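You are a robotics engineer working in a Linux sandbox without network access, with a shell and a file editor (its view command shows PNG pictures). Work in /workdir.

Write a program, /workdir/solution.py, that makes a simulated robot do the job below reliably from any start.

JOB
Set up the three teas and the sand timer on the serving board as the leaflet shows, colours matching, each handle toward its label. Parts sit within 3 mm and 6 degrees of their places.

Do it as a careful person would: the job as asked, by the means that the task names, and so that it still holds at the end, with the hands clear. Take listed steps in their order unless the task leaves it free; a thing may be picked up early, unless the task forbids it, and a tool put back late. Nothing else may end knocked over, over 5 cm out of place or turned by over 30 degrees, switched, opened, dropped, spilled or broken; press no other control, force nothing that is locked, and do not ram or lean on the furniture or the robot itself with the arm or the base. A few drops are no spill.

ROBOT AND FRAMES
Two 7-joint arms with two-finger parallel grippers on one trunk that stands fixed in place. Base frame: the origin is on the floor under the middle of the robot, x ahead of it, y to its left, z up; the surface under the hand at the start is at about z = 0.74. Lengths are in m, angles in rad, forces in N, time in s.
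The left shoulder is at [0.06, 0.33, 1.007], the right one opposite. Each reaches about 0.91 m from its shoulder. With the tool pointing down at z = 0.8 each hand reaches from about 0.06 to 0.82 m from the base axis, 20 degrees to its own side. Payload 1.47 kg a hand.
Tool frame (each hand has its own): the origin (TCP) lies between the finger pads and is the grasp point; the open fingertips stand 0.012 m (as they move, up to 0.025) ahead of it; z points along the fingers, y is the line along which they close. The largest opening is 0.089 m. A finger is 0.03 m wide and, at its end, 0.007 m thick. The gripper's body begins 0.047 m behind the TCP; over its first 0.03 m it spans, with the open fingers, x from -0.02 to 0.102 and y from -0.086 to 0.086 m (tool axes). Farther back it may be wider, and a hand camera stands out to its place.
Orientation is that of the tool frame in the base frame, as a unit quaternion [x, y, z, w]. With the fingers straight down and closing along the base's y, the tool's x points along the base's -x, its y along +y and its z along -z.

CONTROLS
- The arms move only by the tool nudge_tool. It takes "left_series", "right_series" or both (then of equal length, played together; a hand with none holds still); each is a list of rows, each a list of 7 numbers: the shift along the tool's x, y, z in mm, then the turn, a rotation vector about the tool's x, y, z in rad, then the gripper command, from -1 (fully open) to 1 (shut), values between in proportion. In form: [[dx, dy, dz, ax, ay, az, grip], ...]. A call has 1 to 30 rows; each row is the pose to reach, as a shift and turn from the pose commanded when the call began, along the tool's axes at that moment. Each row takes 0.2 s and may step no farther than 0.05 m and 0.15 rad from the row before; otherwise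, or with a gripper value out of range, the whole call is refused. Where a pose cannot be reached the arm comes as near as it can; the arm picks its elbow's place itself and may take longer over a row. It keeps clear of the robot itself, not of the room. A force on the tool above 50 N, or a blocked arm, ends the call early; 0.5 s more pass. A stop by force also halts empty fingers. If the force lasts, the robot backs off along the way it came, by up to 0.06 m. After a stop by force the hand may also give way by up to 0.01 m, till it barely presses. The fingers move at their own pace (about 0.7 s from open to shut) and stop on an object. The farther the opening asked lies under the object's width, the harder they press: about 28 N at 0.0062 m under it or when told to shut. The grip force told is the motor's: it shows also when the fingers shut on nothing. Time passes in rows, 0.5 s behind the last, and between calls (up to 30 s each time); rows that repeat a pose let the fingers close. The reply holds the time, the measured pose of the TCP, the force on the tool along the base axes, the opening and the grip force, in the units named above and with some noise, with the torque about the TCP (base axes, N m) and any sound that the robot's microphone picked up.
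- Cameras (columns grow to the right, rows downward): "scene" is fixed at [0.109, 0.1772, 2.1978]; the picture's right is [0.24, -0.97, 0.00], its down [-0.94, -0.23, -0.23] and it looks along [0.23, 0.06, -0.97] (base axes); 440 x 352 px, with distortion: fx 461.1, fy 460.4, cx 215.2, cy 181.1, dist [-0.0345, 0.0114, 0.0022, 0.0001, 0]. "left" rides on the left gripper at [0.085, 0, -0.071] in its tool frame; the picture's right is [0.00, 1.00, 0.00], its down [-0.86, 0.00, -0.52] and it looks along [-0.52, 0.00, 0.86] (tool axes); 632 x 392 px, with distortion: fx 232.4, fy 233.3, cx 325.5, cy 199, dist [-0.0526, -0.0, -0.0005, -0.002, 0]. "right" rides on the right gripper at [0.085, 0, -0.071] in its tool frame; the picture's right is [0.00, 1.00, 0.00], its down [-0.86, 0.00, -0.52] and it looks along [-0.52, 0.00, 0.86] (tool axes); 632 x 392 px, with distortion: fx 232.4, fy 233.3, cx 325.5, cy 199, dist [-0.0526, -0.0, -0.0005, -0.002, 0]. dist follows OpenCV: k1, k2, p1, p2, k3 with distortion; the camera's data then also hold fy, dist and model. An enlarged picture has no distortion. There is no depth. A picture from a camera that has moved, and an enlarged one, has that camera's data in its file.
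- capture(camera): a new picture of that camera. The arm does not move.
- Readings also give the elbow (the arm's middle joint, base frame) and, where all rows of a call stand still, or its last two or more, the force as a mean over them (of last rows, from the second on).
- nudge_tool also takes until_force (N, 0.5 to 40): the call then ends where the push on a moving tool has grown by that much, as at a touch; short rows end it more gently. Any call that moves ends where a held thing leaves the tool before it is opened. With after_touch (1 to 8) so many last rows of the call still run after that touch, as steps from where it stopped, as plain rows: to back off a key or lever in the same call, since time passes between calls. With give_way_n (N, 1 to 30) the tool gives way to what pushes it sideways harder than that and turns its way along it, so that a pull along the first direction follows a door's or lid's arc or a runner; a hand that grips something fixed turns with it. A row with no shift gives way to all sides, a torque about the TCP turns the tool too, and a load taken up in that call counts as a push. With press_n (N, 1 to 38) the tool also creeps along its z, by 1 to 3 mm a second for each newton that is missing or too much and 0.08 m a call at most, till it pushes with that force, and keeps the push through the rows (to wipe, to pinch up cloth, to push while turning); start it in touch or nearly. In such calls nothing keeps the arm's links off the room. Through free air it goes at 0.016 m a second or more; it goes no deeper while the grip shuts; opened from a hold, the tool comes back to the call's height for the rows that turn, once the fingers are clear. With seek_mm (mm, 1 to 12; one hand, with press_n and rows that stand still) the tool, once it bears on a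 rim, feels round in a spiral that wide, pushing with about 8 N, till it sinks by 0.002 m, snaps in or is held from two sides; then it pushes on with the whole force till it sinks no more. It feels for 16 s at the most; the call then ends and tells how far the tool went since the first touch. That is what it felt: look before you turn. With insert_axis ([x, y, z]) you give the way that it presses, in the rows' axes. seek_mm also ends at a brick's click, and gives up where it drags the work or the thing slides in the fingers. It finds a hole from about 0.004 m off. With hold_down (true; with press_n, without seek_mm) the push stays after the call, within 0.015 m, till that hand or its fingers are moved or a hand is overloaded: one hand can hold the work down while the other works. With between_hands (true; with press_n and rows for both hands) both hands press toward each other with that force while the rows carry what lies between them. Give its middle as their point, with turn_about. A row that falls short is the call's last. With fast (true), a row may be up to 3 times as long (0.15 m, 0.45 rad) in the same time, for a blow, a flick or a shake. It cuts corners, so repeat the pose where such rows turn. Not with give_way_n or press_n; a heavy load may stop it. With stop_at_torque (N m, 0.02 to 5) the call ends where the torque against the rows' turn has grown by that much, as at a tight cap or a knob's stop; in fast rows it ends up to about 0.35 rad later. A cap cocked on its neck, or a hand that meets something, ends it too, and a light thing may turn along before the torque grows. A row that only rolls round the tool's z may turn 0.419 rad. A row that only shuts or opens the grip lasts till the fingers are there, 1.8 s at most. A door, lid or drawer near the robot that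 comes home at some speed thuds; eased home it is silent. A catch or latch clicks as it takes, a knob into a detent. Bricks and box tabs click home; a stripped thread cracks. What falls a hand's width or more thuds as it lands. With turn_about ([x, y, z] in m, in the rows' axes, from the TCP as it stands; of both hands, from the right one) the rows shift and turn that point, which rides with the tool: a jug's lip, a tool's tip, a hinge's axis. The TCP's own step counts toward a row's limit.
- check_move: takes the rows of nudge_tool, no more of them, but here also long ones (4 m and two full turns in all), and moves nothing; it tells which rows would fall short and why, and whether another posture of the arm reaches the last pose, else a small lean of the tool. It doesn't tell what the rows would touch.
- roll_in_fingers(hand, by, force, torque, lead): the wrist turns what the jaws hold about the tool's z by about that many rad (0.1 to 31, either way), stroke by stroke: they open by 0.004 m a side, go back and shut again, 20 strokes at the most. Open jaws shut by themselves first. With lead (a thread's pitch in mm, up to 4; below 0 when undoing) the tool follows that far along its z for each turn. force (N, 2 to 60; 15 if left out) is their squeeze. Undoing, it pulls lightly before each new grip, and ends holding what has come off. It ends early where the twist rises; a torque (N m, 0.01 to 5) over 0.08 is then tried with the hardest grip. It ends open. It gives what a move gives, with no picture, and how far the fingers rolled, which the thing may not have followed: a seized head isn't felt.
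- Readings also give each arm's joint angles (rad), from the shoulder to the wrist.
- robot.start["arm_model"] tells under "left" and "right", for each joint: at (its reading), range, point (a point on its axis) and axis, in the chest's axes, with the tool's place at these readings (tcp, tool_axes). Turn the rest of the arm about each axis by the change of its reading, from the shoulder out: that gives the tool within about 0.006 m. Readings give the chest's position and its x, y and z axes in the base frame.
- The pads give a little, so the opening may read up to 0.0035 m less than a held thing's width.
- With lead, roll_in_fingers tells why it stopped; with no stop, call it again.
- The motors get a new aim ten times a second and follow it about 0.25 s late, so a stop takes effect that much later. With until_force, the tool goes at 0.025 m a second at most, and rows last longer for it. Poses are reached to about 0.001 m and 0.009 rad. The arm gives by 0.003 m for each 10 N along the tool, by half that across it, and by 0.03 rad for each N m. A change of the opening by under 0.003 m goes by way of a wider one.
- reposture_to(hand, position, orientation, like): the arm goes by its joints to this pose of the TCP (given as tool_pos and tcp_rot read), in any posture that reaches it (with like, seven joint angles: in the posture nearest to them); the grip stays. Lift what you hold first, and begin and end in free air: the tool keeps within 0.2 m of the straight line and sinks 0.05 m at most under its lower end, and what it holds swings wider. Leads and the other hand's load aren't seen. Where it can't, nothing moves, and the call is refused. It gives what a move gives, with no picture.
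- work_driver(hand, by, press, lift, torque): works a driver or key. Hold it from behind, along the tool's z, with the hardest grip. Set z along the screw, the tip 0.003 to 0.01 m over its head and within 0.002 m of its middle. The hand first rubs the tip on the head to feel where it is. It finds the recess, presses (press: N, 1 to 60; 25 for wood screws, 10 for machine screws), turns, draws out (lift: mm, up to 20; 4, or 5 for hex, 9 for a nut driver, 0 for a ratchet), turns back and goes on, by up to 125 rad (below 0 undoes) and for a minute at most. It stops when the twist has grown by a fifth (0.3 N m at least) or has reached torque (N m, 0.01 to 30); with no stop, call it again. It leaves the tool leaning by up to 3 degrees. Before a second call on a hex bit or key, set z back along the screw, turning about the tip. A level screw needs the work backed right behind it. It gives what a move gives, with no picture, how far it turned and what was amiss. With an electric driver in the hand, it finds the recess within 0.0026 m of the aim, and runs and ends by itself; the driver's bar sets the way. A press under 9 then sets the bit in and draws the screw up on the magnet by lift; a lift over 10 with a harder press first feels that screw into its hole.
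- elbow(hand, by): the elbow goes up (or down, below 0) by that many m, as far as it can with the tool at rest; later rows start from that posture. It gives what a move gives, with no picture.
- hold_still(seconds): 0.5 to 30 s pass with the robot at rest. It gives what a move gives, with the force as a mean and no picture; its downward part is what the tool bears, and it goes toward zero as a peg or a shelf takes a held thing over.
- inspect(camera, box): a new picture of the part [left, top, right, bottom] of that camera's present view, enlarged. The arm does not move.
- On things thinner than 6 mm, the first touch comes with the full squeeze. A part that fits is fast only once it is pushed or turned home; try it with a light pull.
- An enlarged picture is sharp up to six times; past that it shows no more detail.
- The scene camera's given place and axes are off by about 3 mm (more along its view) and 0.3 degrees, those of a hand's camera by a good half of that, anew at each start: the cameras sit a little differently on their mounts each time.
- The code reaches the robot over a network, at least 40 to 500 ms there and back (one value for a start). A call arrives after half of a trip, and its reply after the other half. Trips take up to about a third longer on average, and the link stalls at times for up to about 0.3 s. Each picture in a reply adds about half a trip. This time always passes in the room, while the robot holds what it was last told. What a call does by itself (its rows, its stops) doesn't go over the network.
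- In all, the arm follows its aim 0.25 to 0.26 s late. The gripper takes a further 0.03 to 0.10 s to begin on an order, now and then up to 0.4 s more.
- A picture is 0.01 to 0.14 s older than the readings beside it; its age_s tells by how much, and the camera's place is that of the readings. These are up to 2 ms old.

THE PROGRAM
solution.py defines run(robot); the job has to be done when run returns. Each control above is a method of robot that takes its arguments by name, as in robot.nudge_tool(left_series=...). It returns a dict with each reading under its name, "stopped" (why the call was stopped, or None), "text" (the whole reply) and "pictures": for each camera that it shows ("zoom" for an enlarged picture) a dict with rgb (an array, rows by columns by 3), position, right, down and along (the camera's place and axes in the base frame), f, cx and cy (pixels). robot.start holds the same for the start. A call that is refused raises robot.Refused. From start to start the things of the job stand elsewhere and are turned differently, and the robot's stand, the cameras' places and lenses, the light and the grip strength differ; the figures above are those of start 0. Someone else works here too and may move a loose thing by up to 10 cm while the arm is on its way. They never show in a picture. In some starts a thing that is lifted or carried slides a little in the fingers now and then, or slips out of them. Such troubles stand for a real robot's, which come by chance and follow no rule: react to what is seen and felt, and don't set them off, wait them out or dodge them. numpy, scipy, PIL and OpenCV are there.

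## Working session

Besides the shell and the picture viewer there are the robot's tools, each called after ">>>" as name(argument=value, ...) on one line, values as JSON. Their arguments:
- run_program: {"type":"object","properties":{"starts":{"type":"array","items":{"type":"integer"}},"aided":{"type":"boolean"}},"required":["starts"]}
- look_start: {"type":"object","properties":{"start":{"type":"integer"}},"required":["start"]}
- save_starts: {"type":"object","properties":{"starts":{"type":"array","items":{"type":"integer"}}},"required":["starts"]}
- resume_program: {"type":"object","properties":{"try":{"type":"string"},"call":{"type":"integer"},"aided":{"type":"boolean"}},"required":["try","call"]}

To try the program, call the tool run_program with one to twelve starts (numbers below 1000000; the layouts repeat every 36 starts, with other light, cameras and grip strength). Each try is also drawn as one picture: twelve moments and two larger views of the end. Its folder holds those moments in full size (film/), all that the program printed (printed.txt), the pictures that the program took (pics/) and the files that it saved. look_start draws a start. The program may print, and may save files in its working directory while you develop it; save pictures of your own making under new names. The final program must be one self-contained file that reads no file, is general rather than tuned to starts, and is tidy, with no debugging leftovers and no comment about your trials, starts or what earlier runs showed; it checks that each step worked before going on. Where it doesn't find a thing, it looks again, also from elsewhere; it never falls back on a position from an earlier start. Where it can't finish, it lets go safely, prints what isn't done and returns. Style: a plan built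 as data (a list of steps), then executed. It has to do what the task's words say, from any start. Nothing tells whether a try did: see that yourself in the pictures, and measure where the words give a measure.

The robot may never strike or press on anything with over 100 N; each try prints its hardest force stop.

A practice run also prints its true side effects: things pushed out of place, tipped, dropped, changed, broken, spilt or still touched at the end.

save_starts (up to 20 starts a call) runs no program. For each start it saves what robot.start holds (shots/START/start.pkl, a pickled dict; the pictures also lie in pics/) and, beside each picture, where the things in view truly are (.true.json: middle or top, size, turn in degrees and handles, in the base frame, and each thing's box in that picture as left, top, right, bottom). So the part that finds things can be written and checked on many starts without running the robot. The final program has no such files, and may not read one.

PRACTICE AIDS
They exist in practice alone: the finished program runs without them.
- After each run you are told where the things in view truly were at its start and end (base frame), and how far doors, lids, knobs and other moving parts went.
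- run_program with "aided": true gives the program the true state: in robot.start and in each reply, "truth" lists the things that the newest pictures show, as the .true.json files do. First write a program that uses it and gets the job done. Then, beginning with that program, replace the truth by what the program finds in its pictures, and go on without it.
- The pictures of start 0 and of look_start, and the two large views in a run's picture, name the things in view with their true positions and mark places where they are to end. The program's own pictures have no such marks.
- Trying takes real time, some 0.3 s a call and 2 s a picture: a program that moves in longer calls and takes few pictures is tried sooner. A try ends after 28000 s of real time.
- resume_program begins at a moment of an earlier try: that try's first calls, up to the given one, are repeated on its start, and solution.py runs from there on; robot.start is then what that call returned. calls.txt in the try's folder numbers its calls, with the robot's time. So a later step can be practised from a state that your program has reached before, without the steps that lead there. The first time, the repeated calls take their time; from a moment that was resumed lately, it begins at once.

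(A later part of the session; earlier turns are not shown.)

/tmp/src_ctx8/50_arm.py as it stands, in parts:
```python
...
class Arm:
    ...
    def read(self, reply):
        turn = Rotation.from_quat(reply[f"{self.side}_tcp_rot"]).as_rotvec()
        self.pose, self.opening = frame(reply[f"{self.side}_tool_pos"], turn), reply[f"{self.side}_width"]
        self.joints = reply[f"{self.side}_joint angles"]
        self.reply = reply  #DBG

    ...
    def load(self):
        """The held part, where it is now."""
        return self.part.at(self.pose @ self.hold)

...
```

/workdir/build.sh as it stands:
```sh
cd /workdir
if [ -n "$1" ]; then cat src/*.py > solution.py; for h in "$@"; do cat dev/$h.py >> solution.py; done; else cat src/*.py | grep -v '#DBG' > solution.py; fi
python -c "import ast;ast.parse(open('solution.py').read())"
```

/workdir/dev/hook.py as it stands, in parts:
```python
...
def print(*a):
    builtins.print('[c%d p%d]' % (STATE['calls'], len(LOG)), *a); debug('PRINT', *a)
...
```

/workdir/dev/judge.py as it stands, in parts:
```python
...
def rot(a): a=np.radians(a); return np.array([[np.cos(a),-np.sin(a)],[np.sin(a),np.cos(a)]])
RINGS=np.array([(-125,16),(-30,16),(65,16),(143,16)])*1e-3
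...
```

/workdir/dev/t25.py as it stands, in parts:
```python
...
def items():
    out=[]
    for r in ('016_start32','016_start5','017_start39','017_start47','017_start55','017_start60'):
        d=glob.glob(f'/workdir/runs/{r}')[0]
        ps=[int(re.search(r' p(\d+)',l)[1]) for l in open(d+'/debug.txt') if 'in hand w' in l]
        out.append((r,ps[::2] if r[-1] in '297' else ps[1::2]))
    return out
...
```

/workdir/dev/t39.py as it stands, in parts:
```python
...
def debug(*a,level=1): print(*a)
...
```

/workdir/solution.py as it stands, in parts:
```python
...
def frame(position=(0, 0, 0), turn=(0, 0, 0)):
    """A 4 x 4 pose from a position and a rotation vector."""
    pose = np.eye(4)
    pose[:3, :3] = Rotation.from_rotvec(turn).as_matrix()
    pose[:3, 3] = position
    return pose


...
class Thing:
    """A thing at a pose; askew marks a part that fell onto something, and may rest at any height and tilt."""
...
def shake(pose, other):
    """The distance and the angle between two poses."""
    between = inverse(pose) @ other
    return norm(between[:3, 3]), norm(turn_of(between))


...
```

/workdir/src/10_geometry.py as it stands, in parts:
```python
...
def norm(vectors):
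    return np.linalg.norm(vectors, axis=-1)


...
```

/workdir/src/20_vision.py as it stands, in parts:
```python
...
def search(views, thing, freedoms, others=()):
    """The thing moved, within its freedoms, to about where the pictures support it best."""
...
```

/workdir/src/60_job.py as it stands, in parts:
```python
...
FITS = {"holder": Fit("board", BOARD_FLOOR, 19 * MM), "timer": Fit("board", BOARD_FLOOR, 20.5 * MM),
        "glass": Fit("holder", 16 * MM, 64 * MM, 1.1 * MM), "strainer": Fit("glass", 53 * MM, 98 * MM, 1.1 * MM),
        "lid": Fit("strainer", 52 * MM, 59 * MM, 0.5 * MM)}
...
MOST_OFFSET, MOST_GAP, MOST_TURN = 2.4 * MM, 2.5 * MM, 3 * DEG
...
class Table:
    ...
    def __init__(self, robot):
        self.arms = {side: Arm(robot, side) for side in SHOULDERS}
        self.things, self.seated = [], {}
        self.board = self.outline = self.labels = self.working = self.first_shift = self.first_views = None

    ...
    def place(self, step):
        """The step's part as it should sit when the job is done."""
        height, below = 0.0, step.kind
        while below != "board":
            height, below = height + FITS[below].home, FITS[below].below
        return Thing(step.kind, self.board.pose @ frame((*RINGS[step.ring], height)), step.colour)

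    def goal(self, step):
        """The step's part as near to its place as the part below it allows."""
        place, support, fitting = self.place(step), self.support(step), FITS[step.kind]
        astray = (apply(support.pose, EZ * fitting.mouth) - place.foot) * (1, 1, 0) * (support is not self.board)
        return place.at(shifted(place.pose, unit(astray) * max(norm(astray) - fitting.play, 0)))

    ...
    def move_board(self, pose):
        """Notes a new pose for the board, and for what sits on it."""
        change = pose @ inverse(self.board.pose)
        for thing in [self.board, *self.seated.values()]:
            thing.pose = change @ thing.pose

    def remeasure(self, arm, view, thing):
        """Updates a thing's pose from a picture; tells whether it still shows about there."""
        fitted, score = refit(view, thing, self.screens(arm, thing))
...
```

```bash
cd /workdir/dev; cat > /tmp/bias2.py <<'E'
import sys,glob,pickle,numpy as np,os
sys.path.insert(0,'/workdir/dev')
from judge import rot,RINGS
from collections import defaultdict
rows=[]
for d in sorted(glob.glob('/workdir/runs/0[12]*')+glob.glob('/workdir/runs/030*')):
    if int(d.split('/')[-1][:3])<16 or not os.path.exists(d+'/log.pkl'): continue
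    try:
        L=pickle.load(open(d+'/log.pkl','rb'))['log']; T=L[-1]['truth']; T=T['things'] if isinstance(T,dict) else T
        b=[t for t in T if t['name']=='serving board'][0]
    except Exception as e: continue
    rings=np.array(b['centre'][:2])+RINGS@rot(b['yaw']).T
    S=defaultdict(dict)
    for t in T:
        nm=t['name']
        if nm in('serving board','tea leaflet'): continue
        c=np.array(t['centre'][:2])
        if nm=='glass holder': c=c+rot(t['yaw'])@[0,.0153]
        e=(c-rings); i=np.argmin(np.linalg.norm(e,axis=1)); e=e[i]*1e3
        if np.linalg.norm(e)<5: S[i][nm.split()[-1]]=rot(b['yaw']).T@e
    for i,s in S.items():
        if len(s)==4: rows.append((d.split('/')[-1],i,s))
print(b)
for i in range(3):
    for k in ('holder','glass','strainer','lid'):
        v=np.array([s[k] for _,j,s in rows if j==i]); print(i,k,len(v),v.mean(0).round(2),v.std(0).round(2))
for a,c in (('holder','glass'),('glass','strainer'),('strainer','lid'),('holder','lid')):
    v=np.array([s[c]-s[a] for _,j,s in rows]); print(c,'-',a,v.mean(0).round(2),v.std(0).round(2),np.linalg.norm(v,axis=1).max().round(1))
for d,i,s in rows:
    if max(np.linalg.norm(v) for v in s.values())>2.2: print(d,i,{k:v.round(1).tolist() for k,v in s.items()})
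E
python /tmp/bias2.py
```

```text
{'name': 'serving board', 'centre': [0.587, 0.118, 0.75], 'size': [0.36, 0.14, 0.02], 'yaw': -103.0, 'tilt': 0, 'foot_top_z': [0.74, 0.76]}
0 holder 48 [0.17 0.71] [0.51 0.81]
0 glass 48 [0.11 0.81] [0.56 0.88]
0 strainer 48 [-0.    0.95] [0.48 0.94]
0 lid 48 [-0.07  1.08] [0.53 0.85]
1 holder 49 [0.16 0.35] [0.56 0.62]
1 glass 49 [0.18 0.58] [0.68 0.69]
1 strainer 49 [0.   0.81] [0.66 0.87]
1 lid 49 [0.02 0.9 ] [0.65 0.87]
2 holder 48 [0.11 0.27] [0.5  0.67]
2 glass 48 [0.03 0.31] [0.59 0.75]
2 strainer 48 [-0.08  0.28] [0.74 0.67]
2 lid 48 [-0.29  0.26] [0.62 0.75]
glass - holder [-0.04  0.12] [0.59 0.59] 1.8
strainer - glass [-0.13  0.11] [0.62 0.73] 2.0
lid - strainer [-0.09  0.07] [0.59 0.65] 4.1
lid - holder [-0.26  0.31] [0.67 0.9 ] 3.1
016_start10 0 {'strainer': [0.9, 1.7], 'lid': [1.0, 2.7], 'holder': [0.8, 1.0], 'glass': [0.9, 1.7]}
016_start12 0 {'holder': [1.5, 1.3], 'strainer': [0.0, 3.0], 'lid': [-1.0, 3.0], 'glass': [1.0, 2.0]}
016_start22 0 {'holder': [0.8, 2.1], 'glass': [1.1, 1.9], 'strainer': [0.2, 3.0], 'lid': [0.1, 2.0]}
016_start22 1 {'holder': [0.3, 0.9], 'strainer': [0.4, 1.6], 'lid': [0.5, 2.6], 'glass': [1.4, 1.6]}
017_start38 2 {'holder': [0.0, 2.3], 'glass': [0.0, 1.0], 'strainer': [0.0, 1.0], 'lid': [0.0, -0.0]}
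017_start39 0 {'holder': [0.3, 1.5], 'strainer': [-0.7, 2.2], 'lid': [0.3, 2.2], 'glass': [0.3, 2.2]}
017_start57 0 {'holder': [-0.3, 1.3], 'strainer': [0.0, 1.0], 'lid': [-1.0, 2.0], 'glass': [0.0, 1.0]}
017_start60 1 {'glass': [2.0, 1.2], 'holder': [0.4, 1.6], 'strainer': [0.0, 1.6], 'lid': [1.2, 2.4]}
017_start61 1 {'holder': [-0.1, -1.1], 'glass': [0.2, -1.3], 'strainer': [-0.8, -1.3], 'lid': [0.1, -2.3]}
020_start43 1 {'holder': [-0.9, 0.1], 'glass': [-0.3, 0.9], 'strainer': [-1.3, 1.9], 'lid': [-0.3, 0.9]}
021_start64 0 {'holder': [0.3, 2.5], 'strainer': [0.3, 2.2], 'lid': [0.3, 1.2], 'glass': [1.3, 2.2]}
021_start73 2 {'glass': [1.0, -0.0], 'holder': [0.3, 0.3], 'strainer': [2.0, -0.0], 'lid': [-2.0, 1.0]}
024_start66 1 {'holder': [0.0, 0.3], 'glass': [0.0, 1.0], 'strainer': [0.0, 1.0], 'lid': [-1.0, 2.0]}
025_start41 2 {'holder': [-0.0, 0.6], 'glass': [-0.5, 0.3], 'strainer': [-1.6, 1.2], 'lid': [-1.6, 2.2]}
025_start46 0 {'glass': [0.0, 2.8], 'strainer': [-0.1, 1.8], 'lid': [-0.1, 1.8], 'holder': [0.2, 2.0]}
025_start48 1 {'glass': [0.0, 1.0], 'strainer': [0.0, 3.0], 'lid': [0.0, 2.0], 'holder': [1.3, 1.3]}
027_start109 0 {'glass': [-1.0, 1.0], 'strainer': [-1.0, 2.0], 'lid': [0.0, 2.0], 'holder': [0.3, 1.3]}
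030_start58 0 {'holder': [-0.0, 1.2], 'glass': [0.1, 2.0], 'strainer': [0.1, 2.0], 'lid': [-0.9, 2.0]}
```

```bash
cd /workdir; grep -n '#DBG' src/*.py | cut -c1-220; cat dev/hook.py; grep -n -i 'board\|sits\|seated' runs/030_start58/debug.txt | head -60
```

```text
src/30_finding.py:225:        debug('      cand', part.middle, 'lean %.0f score %.2f' % (lean_of(part.pose) / DEG, score), part.askew, level=2)  #DBG
src/50_arm.py:47:        self.reply = reply  #DBG
src/50_arm.py:79:        if f"{self.side} hand would fall short" in reply: debug('SHORT', reply['text'][:400])  #DBG
src/50_arm.py:89:                if not stop or 'as asked' not in str(reply['stopped']): debug('STOP', reply['stopped'], distance, angle, reply[f'{self.side}_joint angles'], reply['text'][:300])  #DBG
src/60_job.py:143:        debug('found', len(self.things))  #DBG
src/60_job.py:150:        for arm in self.arms.values(): debug('mount', arm.camera.mount[:3, 3] / MM, turn_of(arm.camera.mount) / DEG)  #DBG
src/60_job.py:201:        debug('     ', thing, 'moved', (fitted.foot - thing.foot)[:2] / MM, 'score %.2f share %.2f' % (score, self.share_seen(arm, view, thing)), level=1 if score < .5 else 2)  #DBG
src/60_job.py:230:        debug('   missing', self.missing())  #DBG
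src/60_job.py:237:                debug('   seek everywhere')  #DBG
src/60_job.py:245:            debug('   seek fallen', step)  #DBG
src/60_job.py:250:                debug('   fallen', part, part.middle, 'lean %.0f' % (lean_of(part.pose) / DEG), part.askew)  #DBG
src/60_job.py:251:                note_truth('fallen', part)  #DBG
src/60_job.py:262:            if not covered: debug('     final', part, *[f'{(f.foot - part.foot) / MM} {sc:.2f}' for f, sc in [fit(chart.views, part, on_plane(4 * MM), self.others(part))]])  #DBG
src/60_job.py:265:        debug('   seek board', board and board.foot, self.missing())  #DBG
src/60_job.py:288:        note_truth('pre-grasp', part)  #DBG
src/60_job.py:291:        debug('   gripped', arm.opening, 'pose err', (arm.pose - hand)[:3, 3] / MM)  #DBG
src/60_job.py:305:        debug('   in hand w', arm.opening, apply(inverse(frame(arm.load.foot, EZ * azimuth_of(arm.pose))), load.foot) / MM, 'pitch %.1f' % (turn_of(load.pose @ inverse(arm.load.pose)) @ arm.pose[:3, 1] 
src/60_job.py:308:        note_truth('in hand', arm.load)  #DBG
src/60_job.py:328:        debug('   entry err', (arm.load.foot - pose[:3, 3]) / MM)  #DBG
src/60_job.py:333:            debug('   touch', gap / MM, arm.reply['stopped'] and 'stop')  #DBG
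src/60_job.py:406:        debug('   seated', seen, 'vs ring', (part.foot - place.foot) / MM, 'turn %.1f' % (turn / DEG))  #DBG
src/60_job.py:407:        note_truth('seated', part)  #DBG
src/60_job.py:438:                debug('relay', part, first.side, 'cost %.1f' % first.cost, 'tilt %.0f' % (tilt_of(first.grasp) / DEG), first.part.foot, first.goal.foot, 'lean %.0f' % (lean_of(first.goal.pose) / DEG), '
src/60_job.py:450:        debug(step, transfer.side, 'cost %.1f' % transfer.cost, 'tilt %.0f' % (tilt_of(transfer.grasp) / DEG), transfer.part.foot)  #DBG
src/60_job.py:491:        debug('      handle %.1f %.2f' % (wrap(yaw_of(turned.pose) - yaw_of(part.pose)) / DEG, score))  #DBG


import pickle, time, traceback, builtins
np.set_printoptions(suppress=True, linewidth=200, precision=2)
LOG, LINES, STATE = [], [], {'calls': 0, 'truth': None, 'clock': 0}
def fmt(a):
    if isinstance(a, np.ndarray) and a.size <= 3 and np.abs(a).max() < 1 and np.abs(a).max() > .7: return np.array2string(a, precision=3)
    return str(a)
def debug(*a, level=1):
    LINES.append('%s[c%d p%d t%.0f] ' % (' ' if level > 1 else '', STATE['calls'], len(LOG), STATE['clock']) + ' '.join(map(fmt, a)))
def print(*a):
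    builtins.print('[c%d p%d]' % (STATE['calls'], len(LOG)), *a); debug('PRINT', *a)
NAMES = {'holder': 'glass holder', 'glass': 'tea glass', 'timer': 'sand timer', 'board': 'serving board'}
def note_truth(tag, part):
    T = STATE['truth']
    if not T: return
    T = T['things'] if isinstance(T, dict) else T
    name = NAMES.get(part.kind) or f"{part.colour} strainer" + (' lid' if part.kind == 'lid' else '')
    c = apply(part.pose, [0, -.0153 * (part.kind == 'holder'), part.shape.height / 2])
    T = [t for t in T if t['name'] == name]
    if T:
        t = min(T, key=lambda t: norm(t['centre'] - c))
        debug('      truth', tag, 'est-true', (c - t['centre']) / MM, 'tilt', t['tilt'], 'yaw %.1f' % (wrap(yaw_of(part.pose) - t['yaw'] * DEG) / DEG) if part.kind == 'holder' else '')
class Spy:
    def __init__(s, robot): s.robot = robot; s.start = robot.start; s.Refused = robot.Refused; s.last = robot.start
    def __getattr__(s, name):
        def call(**kw):
            r = getattr(s.robot, name)(**kw); STATE['calls'] += 1
            if 'clock' in r: STATE['clock'] = r['clock']
            if 'left_tool_pos' in r: s.last = r
            if r.get('pictures'):
                STATE['truth'] = r.get('truth'); pic = dict(list(r['pictures'].values())[0]); pic.pop('rgb')
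                LOG.append(dict(cam=kw.get('camera'), call=STATE['calls'], pic=pic, truth=r.get('truth'), r={k: v for k, v in s.last.items() if k.startswith(('left', 'right'))},
                                things=[(t.kind, t.pose.copy(), t.colour) for t in STATE['table'].things if t] if 'table' in STATE else [],
                                load=[(a.part.kind, a.pose @ a.hold, a.part.colour) for a in STATE['table'].arms.values() if a.part] if 'table' in STATE else []))
            for k in ('sound', 'sounds'):
                if r.get(k): debug('SOUND', r[k])
            if name == 'nudge_tool' and any(w in r['text'] for w in ('thud', 'left the', 'slip', 'click', 'crack')): debug('TEXT', [l for l in r['text'].split('\n') if not l.startswith(('left_', 'right_', 'clock', 'chest'))])
            return r
        return call
_init = Table.__init__
def _spy_init(self, robot): _init(self, robot); STATE['table'] = self
Table.__init__ = _spy_init
_run = run
def run(robot):
    t0 = time.process_time()
    try: _run(Spy(robot))
    except Exception: print(traceback.format_exc()[-400:]); debug(traceback.format_exc())
    finally:
        debug('cpu', time.process_time() - t0)
        open('debug.txt', 'w').write('\n'.join(LINES) + '\n')
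        pickle.dump(dict(log=LOG, mounts={s: a.camera.mount for s, a in STATE['table'].arms.items()}), open('log.pkl', 'wb'))
16: [c111 p20 t220]       board moved [ 0.16 -0.03] score 0.92 share 0.70
17: [c111 p20 t220]       board moved [-0.01  0.01] score 0.92 share 0.70
21: [c115 p21 t227]       board moved [-0.26 -0.22] score 0.86 share 0.34
28:[c127 p23 t252]    seated True vs ring [0.66 0.37 0.  ] turn 0.3
29:[c127 p23 t252]       truth seated est-true [ 0.21 -0.25  0.  ] tilt 0 yaw 0.2
39: [c148 p27 t288]       board moved [0.36 0.2 ] score 0.90 share 0.83
40: [c148 p27 t288]       board moved [0.02 0.  ] score 0.90 share 0.84
44: [c152 p28 t296]       board moved [-0.15 -0.13] score 0.83 share 0.45
49:[c160 p30 t312]    seated True vs ring [0.28 0.15 0.  ] turn 0.2
50:[c160 p30 t312]       truth seated est-true [-0.47 -0.13 -0.  ] tilt 0 yaw 0.2
60: [c185 p34 t360]       board moved [ 0.876 -0.199] score 0.80 share 0.36
61: [c185 p34 t360]       board moved [0.068 0.943] score 0.79 share 0.36
65: [c189 p35 t367]       board moved [-0.922 -0.615] score 0.64 share 0.19
70:[c197 p37 t384]    seated True vs ring [0.289 0.799 0.   ] turn 0.1
71:[c197 p37 t384]       truth seated est-true [-0.03 -0.15 -0.  ] tilt 0 yaw -0.4
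79: [c217 p41 t427]       board moved [0.47 0.64] score 0.80 share 0.37
87:[c228 p43 t449]    seated True vs ring [0.67 0.07 0.  ] turn 0.0
88:[c228 p43 t449]       truth seated est-true [-0.06  0.42 -0.  ] tilt 0 
98: [c243 p47 t478]       board moved [ 0.839 -0.943] score 0.81 share 0.41
106:[c254 p49 t502]    seated True vs ring [-0.23 -0.13  0.  ] turn 0.0
107:[c254 p49 t502]       truth seated est-true [-0.69 -0.32 -0.  ] tilt 0 
116: [c267 p53 t524]       board moved [-1.27  0.37] score 0.83 share 0.42
124:[c278 p55 t547]    seated True vs ring [ 0.06 -0.24  0.  ] turn 0.0
125:[c278 p55 t547]       truth seated est-true [ 0.18  0.16 -0.  ] tilt 0 
134: [c291 p59 t571]       board moved [-0.24  0.03] score 0.81 share 0.46
142:[c302 p61 t593]    seated True vs ring [0.829 0.822 0.   ] turn 0.0
143:[c302 p61 t593]       truth seated est-true [-0.41  0.63  0.5 ] tilt 0 
153: [c315 p65 t616]       board moved [0.742 0.167] score 0.80 share 0.61
161:[c326 p67 t638]    seated True vs ring [-0.15  0.17  0.  ] turn 0.0
162:[c326 p67 t638]       truth seated est-true [-0.08  0.42  0.5 ] tilt 0 
171: [c341 p71 t665]       board moved [-0.23 -0.21] score 0.81 share 0.52
179:[c352 p73 t687]    seated True vs ring [ 0.984 -0.452  0.   ] turn 0.0
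180:[c352 p73 t687]       truth seated est-true [ 0.31 -0.09  0.5 ] tilt 0 
188: [c365 p77 t713]       board moved [1.17 0.78] score 0.73 share 0.46
196:[c376 p79 t732]    seated True vs ring [-0.06  0.43  0.  ] turn 0.0
197:[c376 p79 t732]       truth seated est-true [-0.25 -0.01  0.5 ] tilt 0 
205: [c389 p83 t759]       board moved [-0.23 -0.12] score 0.81 share 0.61
214:[c402 p85 t783]    seated True vs ring [-2.    0.12  0.  ] turn 0.0
215:[c402 p85 t783]       truth seated est-true [-0.22 -0.18  0.5 ] tilt 0 
223: [c415 p89 t809]       board moved [-0.951 -0.286] score 0.83 share 0.66
232:[c428 p91 t832]    seated True vs ring [0.68 0.05 0.  ] turn 0.0
233:[c428 p91 t832]       truth seated est-true [ 0.04 -0.22  0.5 ] tilt 0 
297: [c619 p122 t1240]       board moved [-0.29 -1.87] score 0.81 share 0.35
298: [c619 p122 t1240]       board moved [-0.06 -0.03] score 0.81 share 0.35
301: [c623 p123 t1248]       board moved [-0.08 -0.08] score 0.66 share 0.19
305:[c630 p124 t1264]    seated True vs ring [-0.12  0.27  0.  ] turn 0.0
306:[c630 p124 t1264]       truth seated est-true [ 0.57  0.37 -0.  ] tilt 0 
311:[c638 p126 t1274]    seek board [0.627 0.281 0.74 ] []
```

```bash
cd /workdir/dev; cat > /tmp/bias3.py <<'E'
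import sys,glob,pickle,numpy as np,os,re
sys.path.insert(0,'/workdir/dev')
from judge import rot,RINGS
from collections import defaultdict
R=defaultdict(list); S=defaultdict(list); E=defaultdict(list); lay={}
for d in sorted(glob.glob('/workdir/runs/0[12]*')+glob.glob('/workdir/runs/030*')):
    if int(d.split('/')[-1][:3])<16 or not os.path.exists(d+'/log.pkl'): continue
    L=pickle.load(open(d+'/log.pkl','rb'))['log']
    try:
        T=L[-1]['truth']; T=T['things'] if isinstance(T,dict) else T
        b=[t for t in T if t['name']=='serving board'][0]
    except Exception as e: continue
    est=[ [p for k,p,c in l['things'] if k=='board'] for l in L if l.get('things')]
    est=[e[0] for e in est if e]
    if len(est)<60: continue
    def err(p): return np.r_[rot(b['yaw']).T@(p[:2,3]-b['centre'][:2])*1e3,(np.degrees(np.arctan2(p[1,0],p[0,0]))-b['yaw']+180)%360-180]
    e=np.array([err(p) for p in est]); 
    print(d.split('/')[-1],int(d.split('start')[-1])%36,b['centre'][:2],b['yaw'],'first',e[10].round(2),'median',np.median(e[10:],0).round(2),'sd',e[10:].std(0).round(2),'last',e[-1].round(2))
    R['first'].append(e[10]); R['median'].append(np.median(e[10:],0)); R['last'].append(e[-1])
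    txt=open(d+'/debug.txt').read().split('\n'); kind=None
    for l in txt:
        m=re.search(r'(holder|glass|strainer|lid|timer) on ring (\d) (left|right)',l)
        if m: kind=m.group(1)
        m=re.search(r'seated True vs ring \[(.*?)\]',l)
        if m: S[kind].append(rot(b['yaw']).T@np.array(m.group(1).split(),float)[:2])
        m=re.search(r'truth seated est-true \[(.*?)\]',l)
        if m: E[kind].append(rot(b['yaw']).T@np.array(m.group(1).split(),float)[:2])
for k,v in R.items(): print(k,len(v),np.mean(v,0).round(2),np.std(v,0).round(2))
for k,v in S.items(): print('seated vs own ring',k,len(v),np.median(v,0).round(2),np.std(v,0).round(2),' est-true',np.median(E[k],0).round(2))
E
python /tmp/bias3.py
```

```text
016_start10 10 [0.575, 0.189] -86.0 first [ 0.41 -0.39 -0.31] median [ 0.27  0.94 -0.42] sd [0.36 0.61 0.2 ] last [ 1.15 -0.02  0.01]
016_start12 12 [0.589, 0.186] -90.0 first [-0.3   0.25 -0.43] median [ 0.    0.7  -0.33] sd [0.4  0.53 0.13] last [ 0.93  0.19 -0.03]
016_start16 16 [0.673, 0.205] -85.0 first [-0.12 -0.51  0.26] median [-0.32  0.15  0.31] sd [0.46 0.43 0.17] last [-0.12 -0.14  0.19]
016_start20 20 [0.648, 0.077] -89.0 first [-0.23 -0.59  0.21] median [-0.56  0.4   0.21] sd [0.4  0.39 0.16] last [-0.39  1.01 -0.01]
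016_start22 22 [0.627, 0.281] -85.0 first [ 0.48 -0.28 -0.47] median [ 0.42  0.17 -0.45] sd [0.4  0.58 0.19] last [ 1.3  -0.19 -0.14]
016_start32 32 [0.564, 0.265] -82.0 first [ 0.5  -0.25 -0.78] median [ 0.47  0.22 -0.38] sd [0.34 0.69 0.19] last [ 1.32  0.   -0.12]
016_start5 5 [0.595, 0.141] -92.0 first [-0.32 -0.77  0.23] median [-0.4   0.73  0.28] sd [0.34 0.58 0.21] last [ 0.69 -0.59  0.76]
016_start8 8 [0.643, 0.145] -90.0 first [-0.29 -0.41 -0.02] median [-0.53  0.41 -0.2 ] sd [0.24 0.52 0.19] last [-0.58 -0.12 -0.2 ]
017_start38 2 [0.55, 0.167] -90.0 first [ 0.03 -0.19  0.14] median [-0.13  0.92  0.18] sd [0.38 0.63 0.21] last [0.65 0.01 0.45]
017_start39 3 [0.55, 0.201] -89.0 first [ 0.49  0.07 -0.52] median [ 0.31  1.05 -0.59] sd [0.35 0.57 0.16] last [ 0.6   2.44 -1.03]
017_start43 7 [0.527, 0.203] -94.0 first [ 0.23 -0.8  -0.21] median [-0.62  0.54 -0.24] sd [0.43 0.58 0.2 ] last [ 0.43 -0.74 -0.02]
017_start47 11 [0.555, 0.15] -90.0 first [ 0.1  -0.76 -0.11] median [-0.14  0.3   0.  ] sd [0.42 0.38 0.12] last [1.21 0.18 0.08]
017_start50 14 [0.618, 0.111] -87.0 first [ 0.58 -0.32  0.36] median [0.28 0.68 0.08] sd [0.44 0.45 0.13] last [2.19 0.27 0.17]
017_start51 15 [0.609, 0.079] -92.0 first [-0.06 -0.57  0.04] median [0.03 0.42 0.21] sd [0.49 0.47 0.19] last [ 0.8  -0.51  0.46]
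017_start54 18 [0.505, 0.15] -90.0 first [-0.14  0.67  0.11] median [-0.26  0.75 -0.08] sd [0.26 0.51 0.17] last [ 0.62 -0.11  0.32]
017_start55 19 [0.605, 0.1] -90.0 first [ 0.11 -0.53 -0.39] median [ 0.06  0.57 -0.15] sd [0.33 0.42 0.18] last [ 0.29  0.44 -0.28]
017_start57 21 [0.494, 0.183] -90.0 first [ 0.01 -0.54 -0.06] median [-0.36  0.31 -0.24] sd [0.43 0.54 0.17] last [-0.08  0.18 -0.28]
017_start59 23 [0.655, 0.05] -90.0 first [ 0.4  -0.12  0.11] median [-0.15  0.77 -0.1 ] sd [0.25 0.49 0.18] last [ 0.21  0.42 -0.1 ]
017_start60 24 [0.61, 0.182] -78.0 first [0.73 3.18 0.05] median [-0.06  0.51 -0.27] sd [0.36 0.88 0.18] last [ 0.67 -0.89  0.25]
017_start61 25 [0.63, 0.038] 95.0 first [-0.08  0.04 -0.12] median [-0.01 -0.92 -0.21] sd [0.2  0.52 0.13] last [ 0.29 -0.29 -0.5 ]
020_start43 7 [0.527, 0.203] -94.0 first [-0.31 -0.44 -0.17] median [-0.79  0.69 -0.39] sd [0.56 0.57 0.19] last [-0.06  0.07 -0.25]
020_start54 18 [0.505, 0.15] -90.0 first [-0.27  0.37  0.03] median [ 0.02  0.71 -0.04] sd [0.29 0.48 0.18] last [ 0.23  0.83 -0.01]
021_start62 26 [0.574, 0.108] -92.0 first [-0.04 -0.94  0.24] median [-0.33 -0.12 -0.1 ] sd [0.16 0.34 0.11] last [-0.14  0.29 -0.23]
021_start63 27 [0.56, 0.249] -90.0 first [-0.04 -0.19  0.05] median [-0.3   0.51 -0.01] sd [0.15 0.32 0.11] last [-0.3   1.01 -0.01]
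021_start64 28 [0.583, 0.239] -89.0 first [ 0.16 -0.48 -0.78] median [-0.35  0.77 -0.6 ] sd [0.27 0.24 0.13] last [-0.45  0.77 -0.37]
021_start65 29 [0.537, 0.113] -84.0 first [-3.19  0.32 -0.26] median [-0.48  0.21 -0.39] sd [0.75 0.2  0.14] last [-1.4   0.21 -0.63]
021_start72 0 [0.555, 0.25] -90.0 first [ 0.24 -0.45 -0.12] median [0.16 0.29 0.07] sd [0.19 0.38 0.16] last [1.26 0.03 0.08]
021_start73 1 [0.612, 0.151] -90.0 first [ 0.35 -0.6  -0.18] median [ 0.28  0.54 -0.36] sd [0.46 0.46 0.14] last [ 0.81  1.93 -0.89]
021_start78 6 [0.656, 0.065] 68.0 first [-0.52  0.32 -0.17] median [-0.02  0.16 -0.23] sd [0.15 0.14 0.11] last [-0.02  0.16 -0.23]
021_start89 17 [0.675, 0.168] -95.0 first [ 0.64 -0.03 -0.45] median [ 0.28 -0.04 -0.43] sd [0.22 0.42 0.1 ] last [ 0.09  1.02 -0.45]
024_start36 0 [0.555, 0.25] -90.0 first [ 0.44 -0.44 -0.12] median [ 0.07  0.54 -0.09] sd [0.31 0.46 0.11] last [ 0.25  0.71 -0.32]
024_start37 1 [0.612, 0.151] -90.0 first [ 0.37 -0.9  -0.15] median [ 0.13  0.65 -0.29] sd [0.38 0.77 0.19] last [ 0.48  1.81 -0.9 ]
024_start42 6 [0.655, 0.065] 68.0 first [-0.13 -0.64 -0.07] median [ 0.11 -0.91 -0.19] sd [0.36 0.34 0.13] last [ 0.19 -0.29 -0.41]
024_start53 17 [0.675, 0.168] -95.0 first [ 2.68 -0.3  -0.27] median [ 0.43  0.21 -0.36] sd [0.43 0.41 0.19] last [ 0.6  -0.07 -0.51]
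024_start66 30 [0.555, 0.25] -90.0 first [ 0.03 -0.37 -0.1 ] median [-0.03  0.54 -0.25] sd [0.34 0.64 0.13] last [ 0.42  2.15 -0.46]
024_start67 31 [0.628, 0.024] -86.0 first [0.56 0.12 0.48] median [0.27 1.15 0.41] sd [0.36 0.69 0.27] last [0.96 0.66 0.66]
024_start70 34 [0.63, 0.079] 87.0 first [-0.49  0.59 -0.26] median [-0.2  -0.17 -0.21] sd [0.35 0.7  0.17] last [ 0.4  -1.12  0.26]
024_start71 35 [0.587, 0.118] -103.0 first [ 0.39 -0.15  0.15] median [ 0.33  0.73 -0.01] sd [0.46 0.55 0.17] last [ 0.69  1.52 -0.27]
025_start40 4 [0.604, 0.219] -89.0 first [ 0.07  0.06 -0.39] median [ 0.07  1.34 -0.47] sd [0.31 0.53 0.15] last [ 0.38  2.7  -0.81]
025_start41 5 [0.595, 0.141] -92.0 first [-0.11 -0.64  0.24] median [-0.66  0.76  0.24] sd [0.33 0.4  0.19] last [-0.95  1.21 -0.12]
025_start44 8 [0.643, 0.145] -90.0 first [-0.07 -0.39 -0.04] median [-0.72  0.7  -0.18] sd [0.28 0.5  0.14] last [-0.9   1.08 -0.18]
025_start45 9 [0.596, 0.201] -81.0 first [ 0.27 -0.43  0.29] median [-0.34  1.    0.5 ] sd [0.33 0.33 0.22] last [0.8  0.49 0.22]
025_start46 10 [0.575, 0.189] -86.0 first [ 0.22 -0.15 -0.03] median [-0.    0.67 -0.39] sd [0.45 0.35 0.12] last [ 1.7   0.14 -0.19]
025_start48 12 [0.589, 0.186] -90.0 first [ 0.25 -0.12 -0.61] median [-0.3   1.17 -0.49] sd [0.44 0.57 0.21] last [ 0.68  2.27 -0.63]
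027_start103 31 [0.628, 0.024] -86.0 first [0.6  0.19 0.4 ] median [0.31 1.08 0.33] sd [0.38 0.5  0.18] last [0.73 0.5  0.28]
027_start107 35 [0.587, 0.118] -103.0 first [ 0.41 -0.09 -0.09] median [ 0.36  0.37 -0.04] sd [0.34 0.42 0.17] last [0.68 0.33 0.04]
027_start109 1 [0.612, 0.151] -90.0 first [ 0.36 -0.57 -0.48] median [ 0.12  0.4  -0.44] sd [1.38 0.62 0.14] last [ 1.39 -0.81 -0.12]
028_start42 6 [0.656, 0.065] 68.0 first [-0.53  0.43 -0.35] median [-0.37 -0.15 -0.12] sd [0.25 0.32 0.14] last [-0.43  0.77 -0.34]
028_start53 17 [0.675, 0.168] -95.0 first [ 0.59 -0.68 -0.21] median [ 0.24 -0.08 -0.34] sd [0.35 0.59 0.2 ] last [ 0.42  0.31 -0.69]
028_start66 30 [0.555, 0.25] -90.0 first [ 0.12 -0.35 -0.11] median [0.06 0.71 0.01] sd [0.36 0.63 0.16] last [0.82 0.12 0.22]
028_start71 35 [0.587, 0.118] -103.0 first [ 0.36 -0.17  0.15] median [ 0.72  0.42 -0.17] sd [0.54 0.31 0.16] last [ 1.11  0.42 -0.17]
030_start42 6 [0.656, 0.065] 68.0 first [-0.43  0.33 -0.46] median [-0.54 -0.14 -0.12] sd [0.23 0.32 0.13] last [ 0.05  0.33 -0.28]
030_start53 17 [0.675, 0.168] -95.0 first [ 0.5  -0.22 -0.23] median [ 0.2   0.42 -0.41] sd [0.38 0.47 0.17] last [ 0.5   0.69 -0.65]
030_start58 22 [0.627, 0.281] -85.0 first [ 0.11 -0.27 -0.41] median [-0.06  0.24 -0.42] sd [0.44 0.52 0.13] last [ 1.71 -0.36 -0.21]
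030_start66 30 [0.555, 0.25] -90.0 first [ 0.37 -0.52  0.27] median [-0.32  0.38 -0.08] sd [0.38 0.39 0.14] last [0.52 0.96 0.05]
030_start69 33 [0.716, 0.286] -91.0 first [ 0.64  0.05 -0.35] median [ 0.22  0.88 -0.28] sd [0.28 0.33 0.18] last [ 1.02  0.33 -0.32]
030_start71 35 [0.587, 0.118] -103.0 first [ 0.56 -0.12  0.18] median [0.29 0.63 0.04] sd [0.6  0.53 0.18] last [1.06 0.24 0.38]
first 57 [ 0.13 -0.19 -0.11] [0.65 0.58 0.29]
median 57 [-0.05  0.47 -0.15] [0.34 0.44 0.26]
last 57 [ 0.48  0.44 -0.15] [0.67 0.81 0.38]
seated vs own ring holder 173 [0.05 0.15] [0.35 0.37]  est-true [-0.02  0.07]
seated vs own ring glass 165 [-0.04 -0.01] [0.53 0.53]  est-true [-0.09 -0.02]
seated vs own ring strainer 154 [0.05 0.2 ] [0.49 0.52]  est-true [0.05 0.16]
seated vs own ring lid 142 [0.11 0.18] [0.62 0.68]  est-true [0.01 0.16]
seated vs own ring timer 46 [-0.2  -0.03] [0.43 0.51]  est-true [-0.03  0.03]
```

```bash
cd /workdir/dev; cat > /tmp/bias4.py <<'E'
import sys,glob,pickle,numpy as np,os,re
sys.path.insert(0,'/workdir/dev')
from judge import rot,RINGS
from collections import defaultdict
R=defaultdict(list); D=defaultdict(list)
for d in sorted(glob.glob('/workdir/runs/0[12]*')+glob.glob('/workdir/runs/030*')):
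    if int(d.split('/')[-1][:3])<16 or not os.path.exists(d+'/log.pkl'): continue
    L=pickle.load(open(d+'/log.pkl','rb'))['log']
    try:
        T=L[-1]['truth']; T=T['things'] if isinstance(T,dict) else T
        b=[t for t in T if t['name']=='serving board'][0]
    except Exception as e: continue
    rings=np.array(b['centre'][:2])+RINGS@rot(b['yaw']).T
    txt=open(d+'/debug.txt').read().split('\n'); kind=None; own={}
    for l in txt:
        m=re.search(r'(holder|glass|strainer|lid|timer) on ring (\d) (left|right)',l)
        if m: kind=m.group(1); ring=int(m.group(2))-1
        m=re.search(r'p(\d+) t\d+\]\s+seated True vs ring',l)
        if m:
            p=[p for k,p,c in L[int(m.group(1))-1]['things'] if k=='board'][0]
            e=rot(b['yaw']).T@(p[:2,3]+p[:2,:2]@RINGS[ring]-rings[ring])*1e3
            R[kind,ring].append(e); own[kind,ring]=e
    for (k,r),e in own.items():
        if ('holder',r) in own: D[k,r].append(e-own['holder',r])
for k in sorted(R,key=lambda k:(k[1],'holder glass strainer lid timer'.index(k[0]))):
    print(k,len(R[k]),np.mean(R[k],0).round(2),np.std(R[k],0).round(2),' vs holder time',*( (np.mean(D[k],0).round(2),np.std(D[k],0).round(2),np.linalg.norm(D[k],axis=1).max().round(1)) if D[k] else ()))
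E
python /tmp/bias4.py
```

```text
('holder', 0) 58 [0.15 0.6 ] [0.38 0.56]  vs holder time [0. 0.] [0. 0.] 0.0
('glass', 0) 55 [-0.07  0.8 ] [0.53 0.71]  vs holder time [-0.23  0.18] [0.46 0.65] 2.0
('strainer', 0) 52 [-0.01  1.05] [0.36 0.8 ]  vs holder time [-0.19  0.42] [0.35 0.62] 1.8
('lid', 0) 47 [-0.28  0.93] [0.37 0.79]  vs holder time [-0.46  0.33] [0.41 0.78] 2.3
('holder', 1) 57 [0.17 0.2 ] [0.38 0.37]  vs holder time [0. 0.] [0. 0.] 0.0
('glass', 1) 54 [0.1  0.59] [0.61 0.58]  vs holder time [-0.07  0.41] [0.5  0.56] 1.5
('strainer', 1) 50 [-0.15  0.64] [0.43 0.64]  vs holder time [-0.31  0.45] [0.35 0.54] 1.9
('lid', 1) 49 [-0.27  0.92] [0.34 0.69]  vs holder time [-0.43  0.71] [0.28 0.62] 1.8
('holder', 2) 61 [0.12 0.07] [0.37 0.54]  vs holder time [0. 0.] [0. 0.] 0.0
('glass', 2) 56 [0.15 0.32] [0.43 0.66]  vs holder time [0.01 0.28] [0.41 0.55] 1.6
('strainer', 2) 52 [0.03 0.23] [0.43 0.5 ]  vs holder time [-0.12  0.2 ] [0.41 0.49] 1.4
('lid', 2) 46 [-0.04  0.31] [0.49 0.59]  vs holder time [-0.19  0.25] [0.38 0.41] 1.3
('timer', 3) 46 [0.69 0.07] [0.54 0.84]  vs holder time
```

```bash
cd /workdir/dev; cat > /tmp/bias5.py <<'E'
import sys,glob,pickle,numpy as np,os
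n=0
for d in sorted(glob.glob('/workdir/runs/0[12]*')+glob.glob('/workdir/runs/030*')):
    if int(d.split('/')[-1][:3])<16 or not os.path.exists(d+'/log.pkl'): continue
    L=pickle.load(open(d+'/log.pkl','rb'))['log']; seq=[]
    for i,l in enumerate(L):
        T=l['truth']
        if not T: continue
        T=T['things'] if isinstance(T,dict) else T
        for t in T:
            if t['name']=='serving board':
                k=(*t['centre'][:2],t['yaw'])
                if not seq or seq[-1][1]!=k: seq.append((i,k))
    n+=1
    if len(seq)>1: print(d.split('/')[-1],seq[:6])
print(n)
E
python /tmp/bias5.py
cd /workdir; cp -r src /tmp/src_ctx9; python - <<'E'
import sys; sys.path.insert(0,'/workdir/dev')
p='/workdir/src/60_job.py'; s=open(p).read()
def sub(a,b):
    global s
    assert s.count(a)==1,a
    s=s.replace(a,b)
sub("""        self.things, self.seated = [], {}
""","""        self.things, self.seated, self.board_while_empty = [], {}, {}
""")
sub('''        """The step's part as it should sit when the job is done."""
        height, below = 0.0, step.kind
        while below != "board":
            height, below = height + FITS[below].home, FITS[below].below
        return Thing(step.kind, self.board.pose @ frame((*RINGS[step.ring], height)), step.colour)
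''','''        """The step's part as it should sit when the job is done.

        A ring shows best while it is empty, so that measure of it holds unless the board has clearly moved since.
        """
        height, below = 0.0, step.kind
        while below != "board":
            height, below = height + FITS[below].home, FITS[below].below
        on_board = frame((*RINGS[step.ring], height))
        now, before = self.board.pose @ on_board, self.board_while_empty.get(step.ring, self.board.pose) @ on_board
        return Thing(step.kind, before if shake(now, before)[0] < MOST_OFFSET else now, step.colour)
''')
sub('''            thing.pose = change @ thing.pose
''','''            thing.pose = change @ thing.pose
        for ring in set(range(len(RINGS))) - {ring for _, ring in self.seated}:
            self.board_while_empty[ring] = pose
''')
open(p,'w').write(s)
E
sh build.sh; awk 'length>120' solution.py
```

```text
024_start42 [(0, (0.656, 0.065, 68.0)), (21, (0.655, 0.065, 68.0))]
65
```

```bash
cd /workdir; cp solution.py dev/final_032.txt; md5sum solution.py; grep -c 'debug\|note_truth\|truth' solution.py
```

```text
cb21033bbecb6cf2a3b5525e19c9b980  solution.py
0
```

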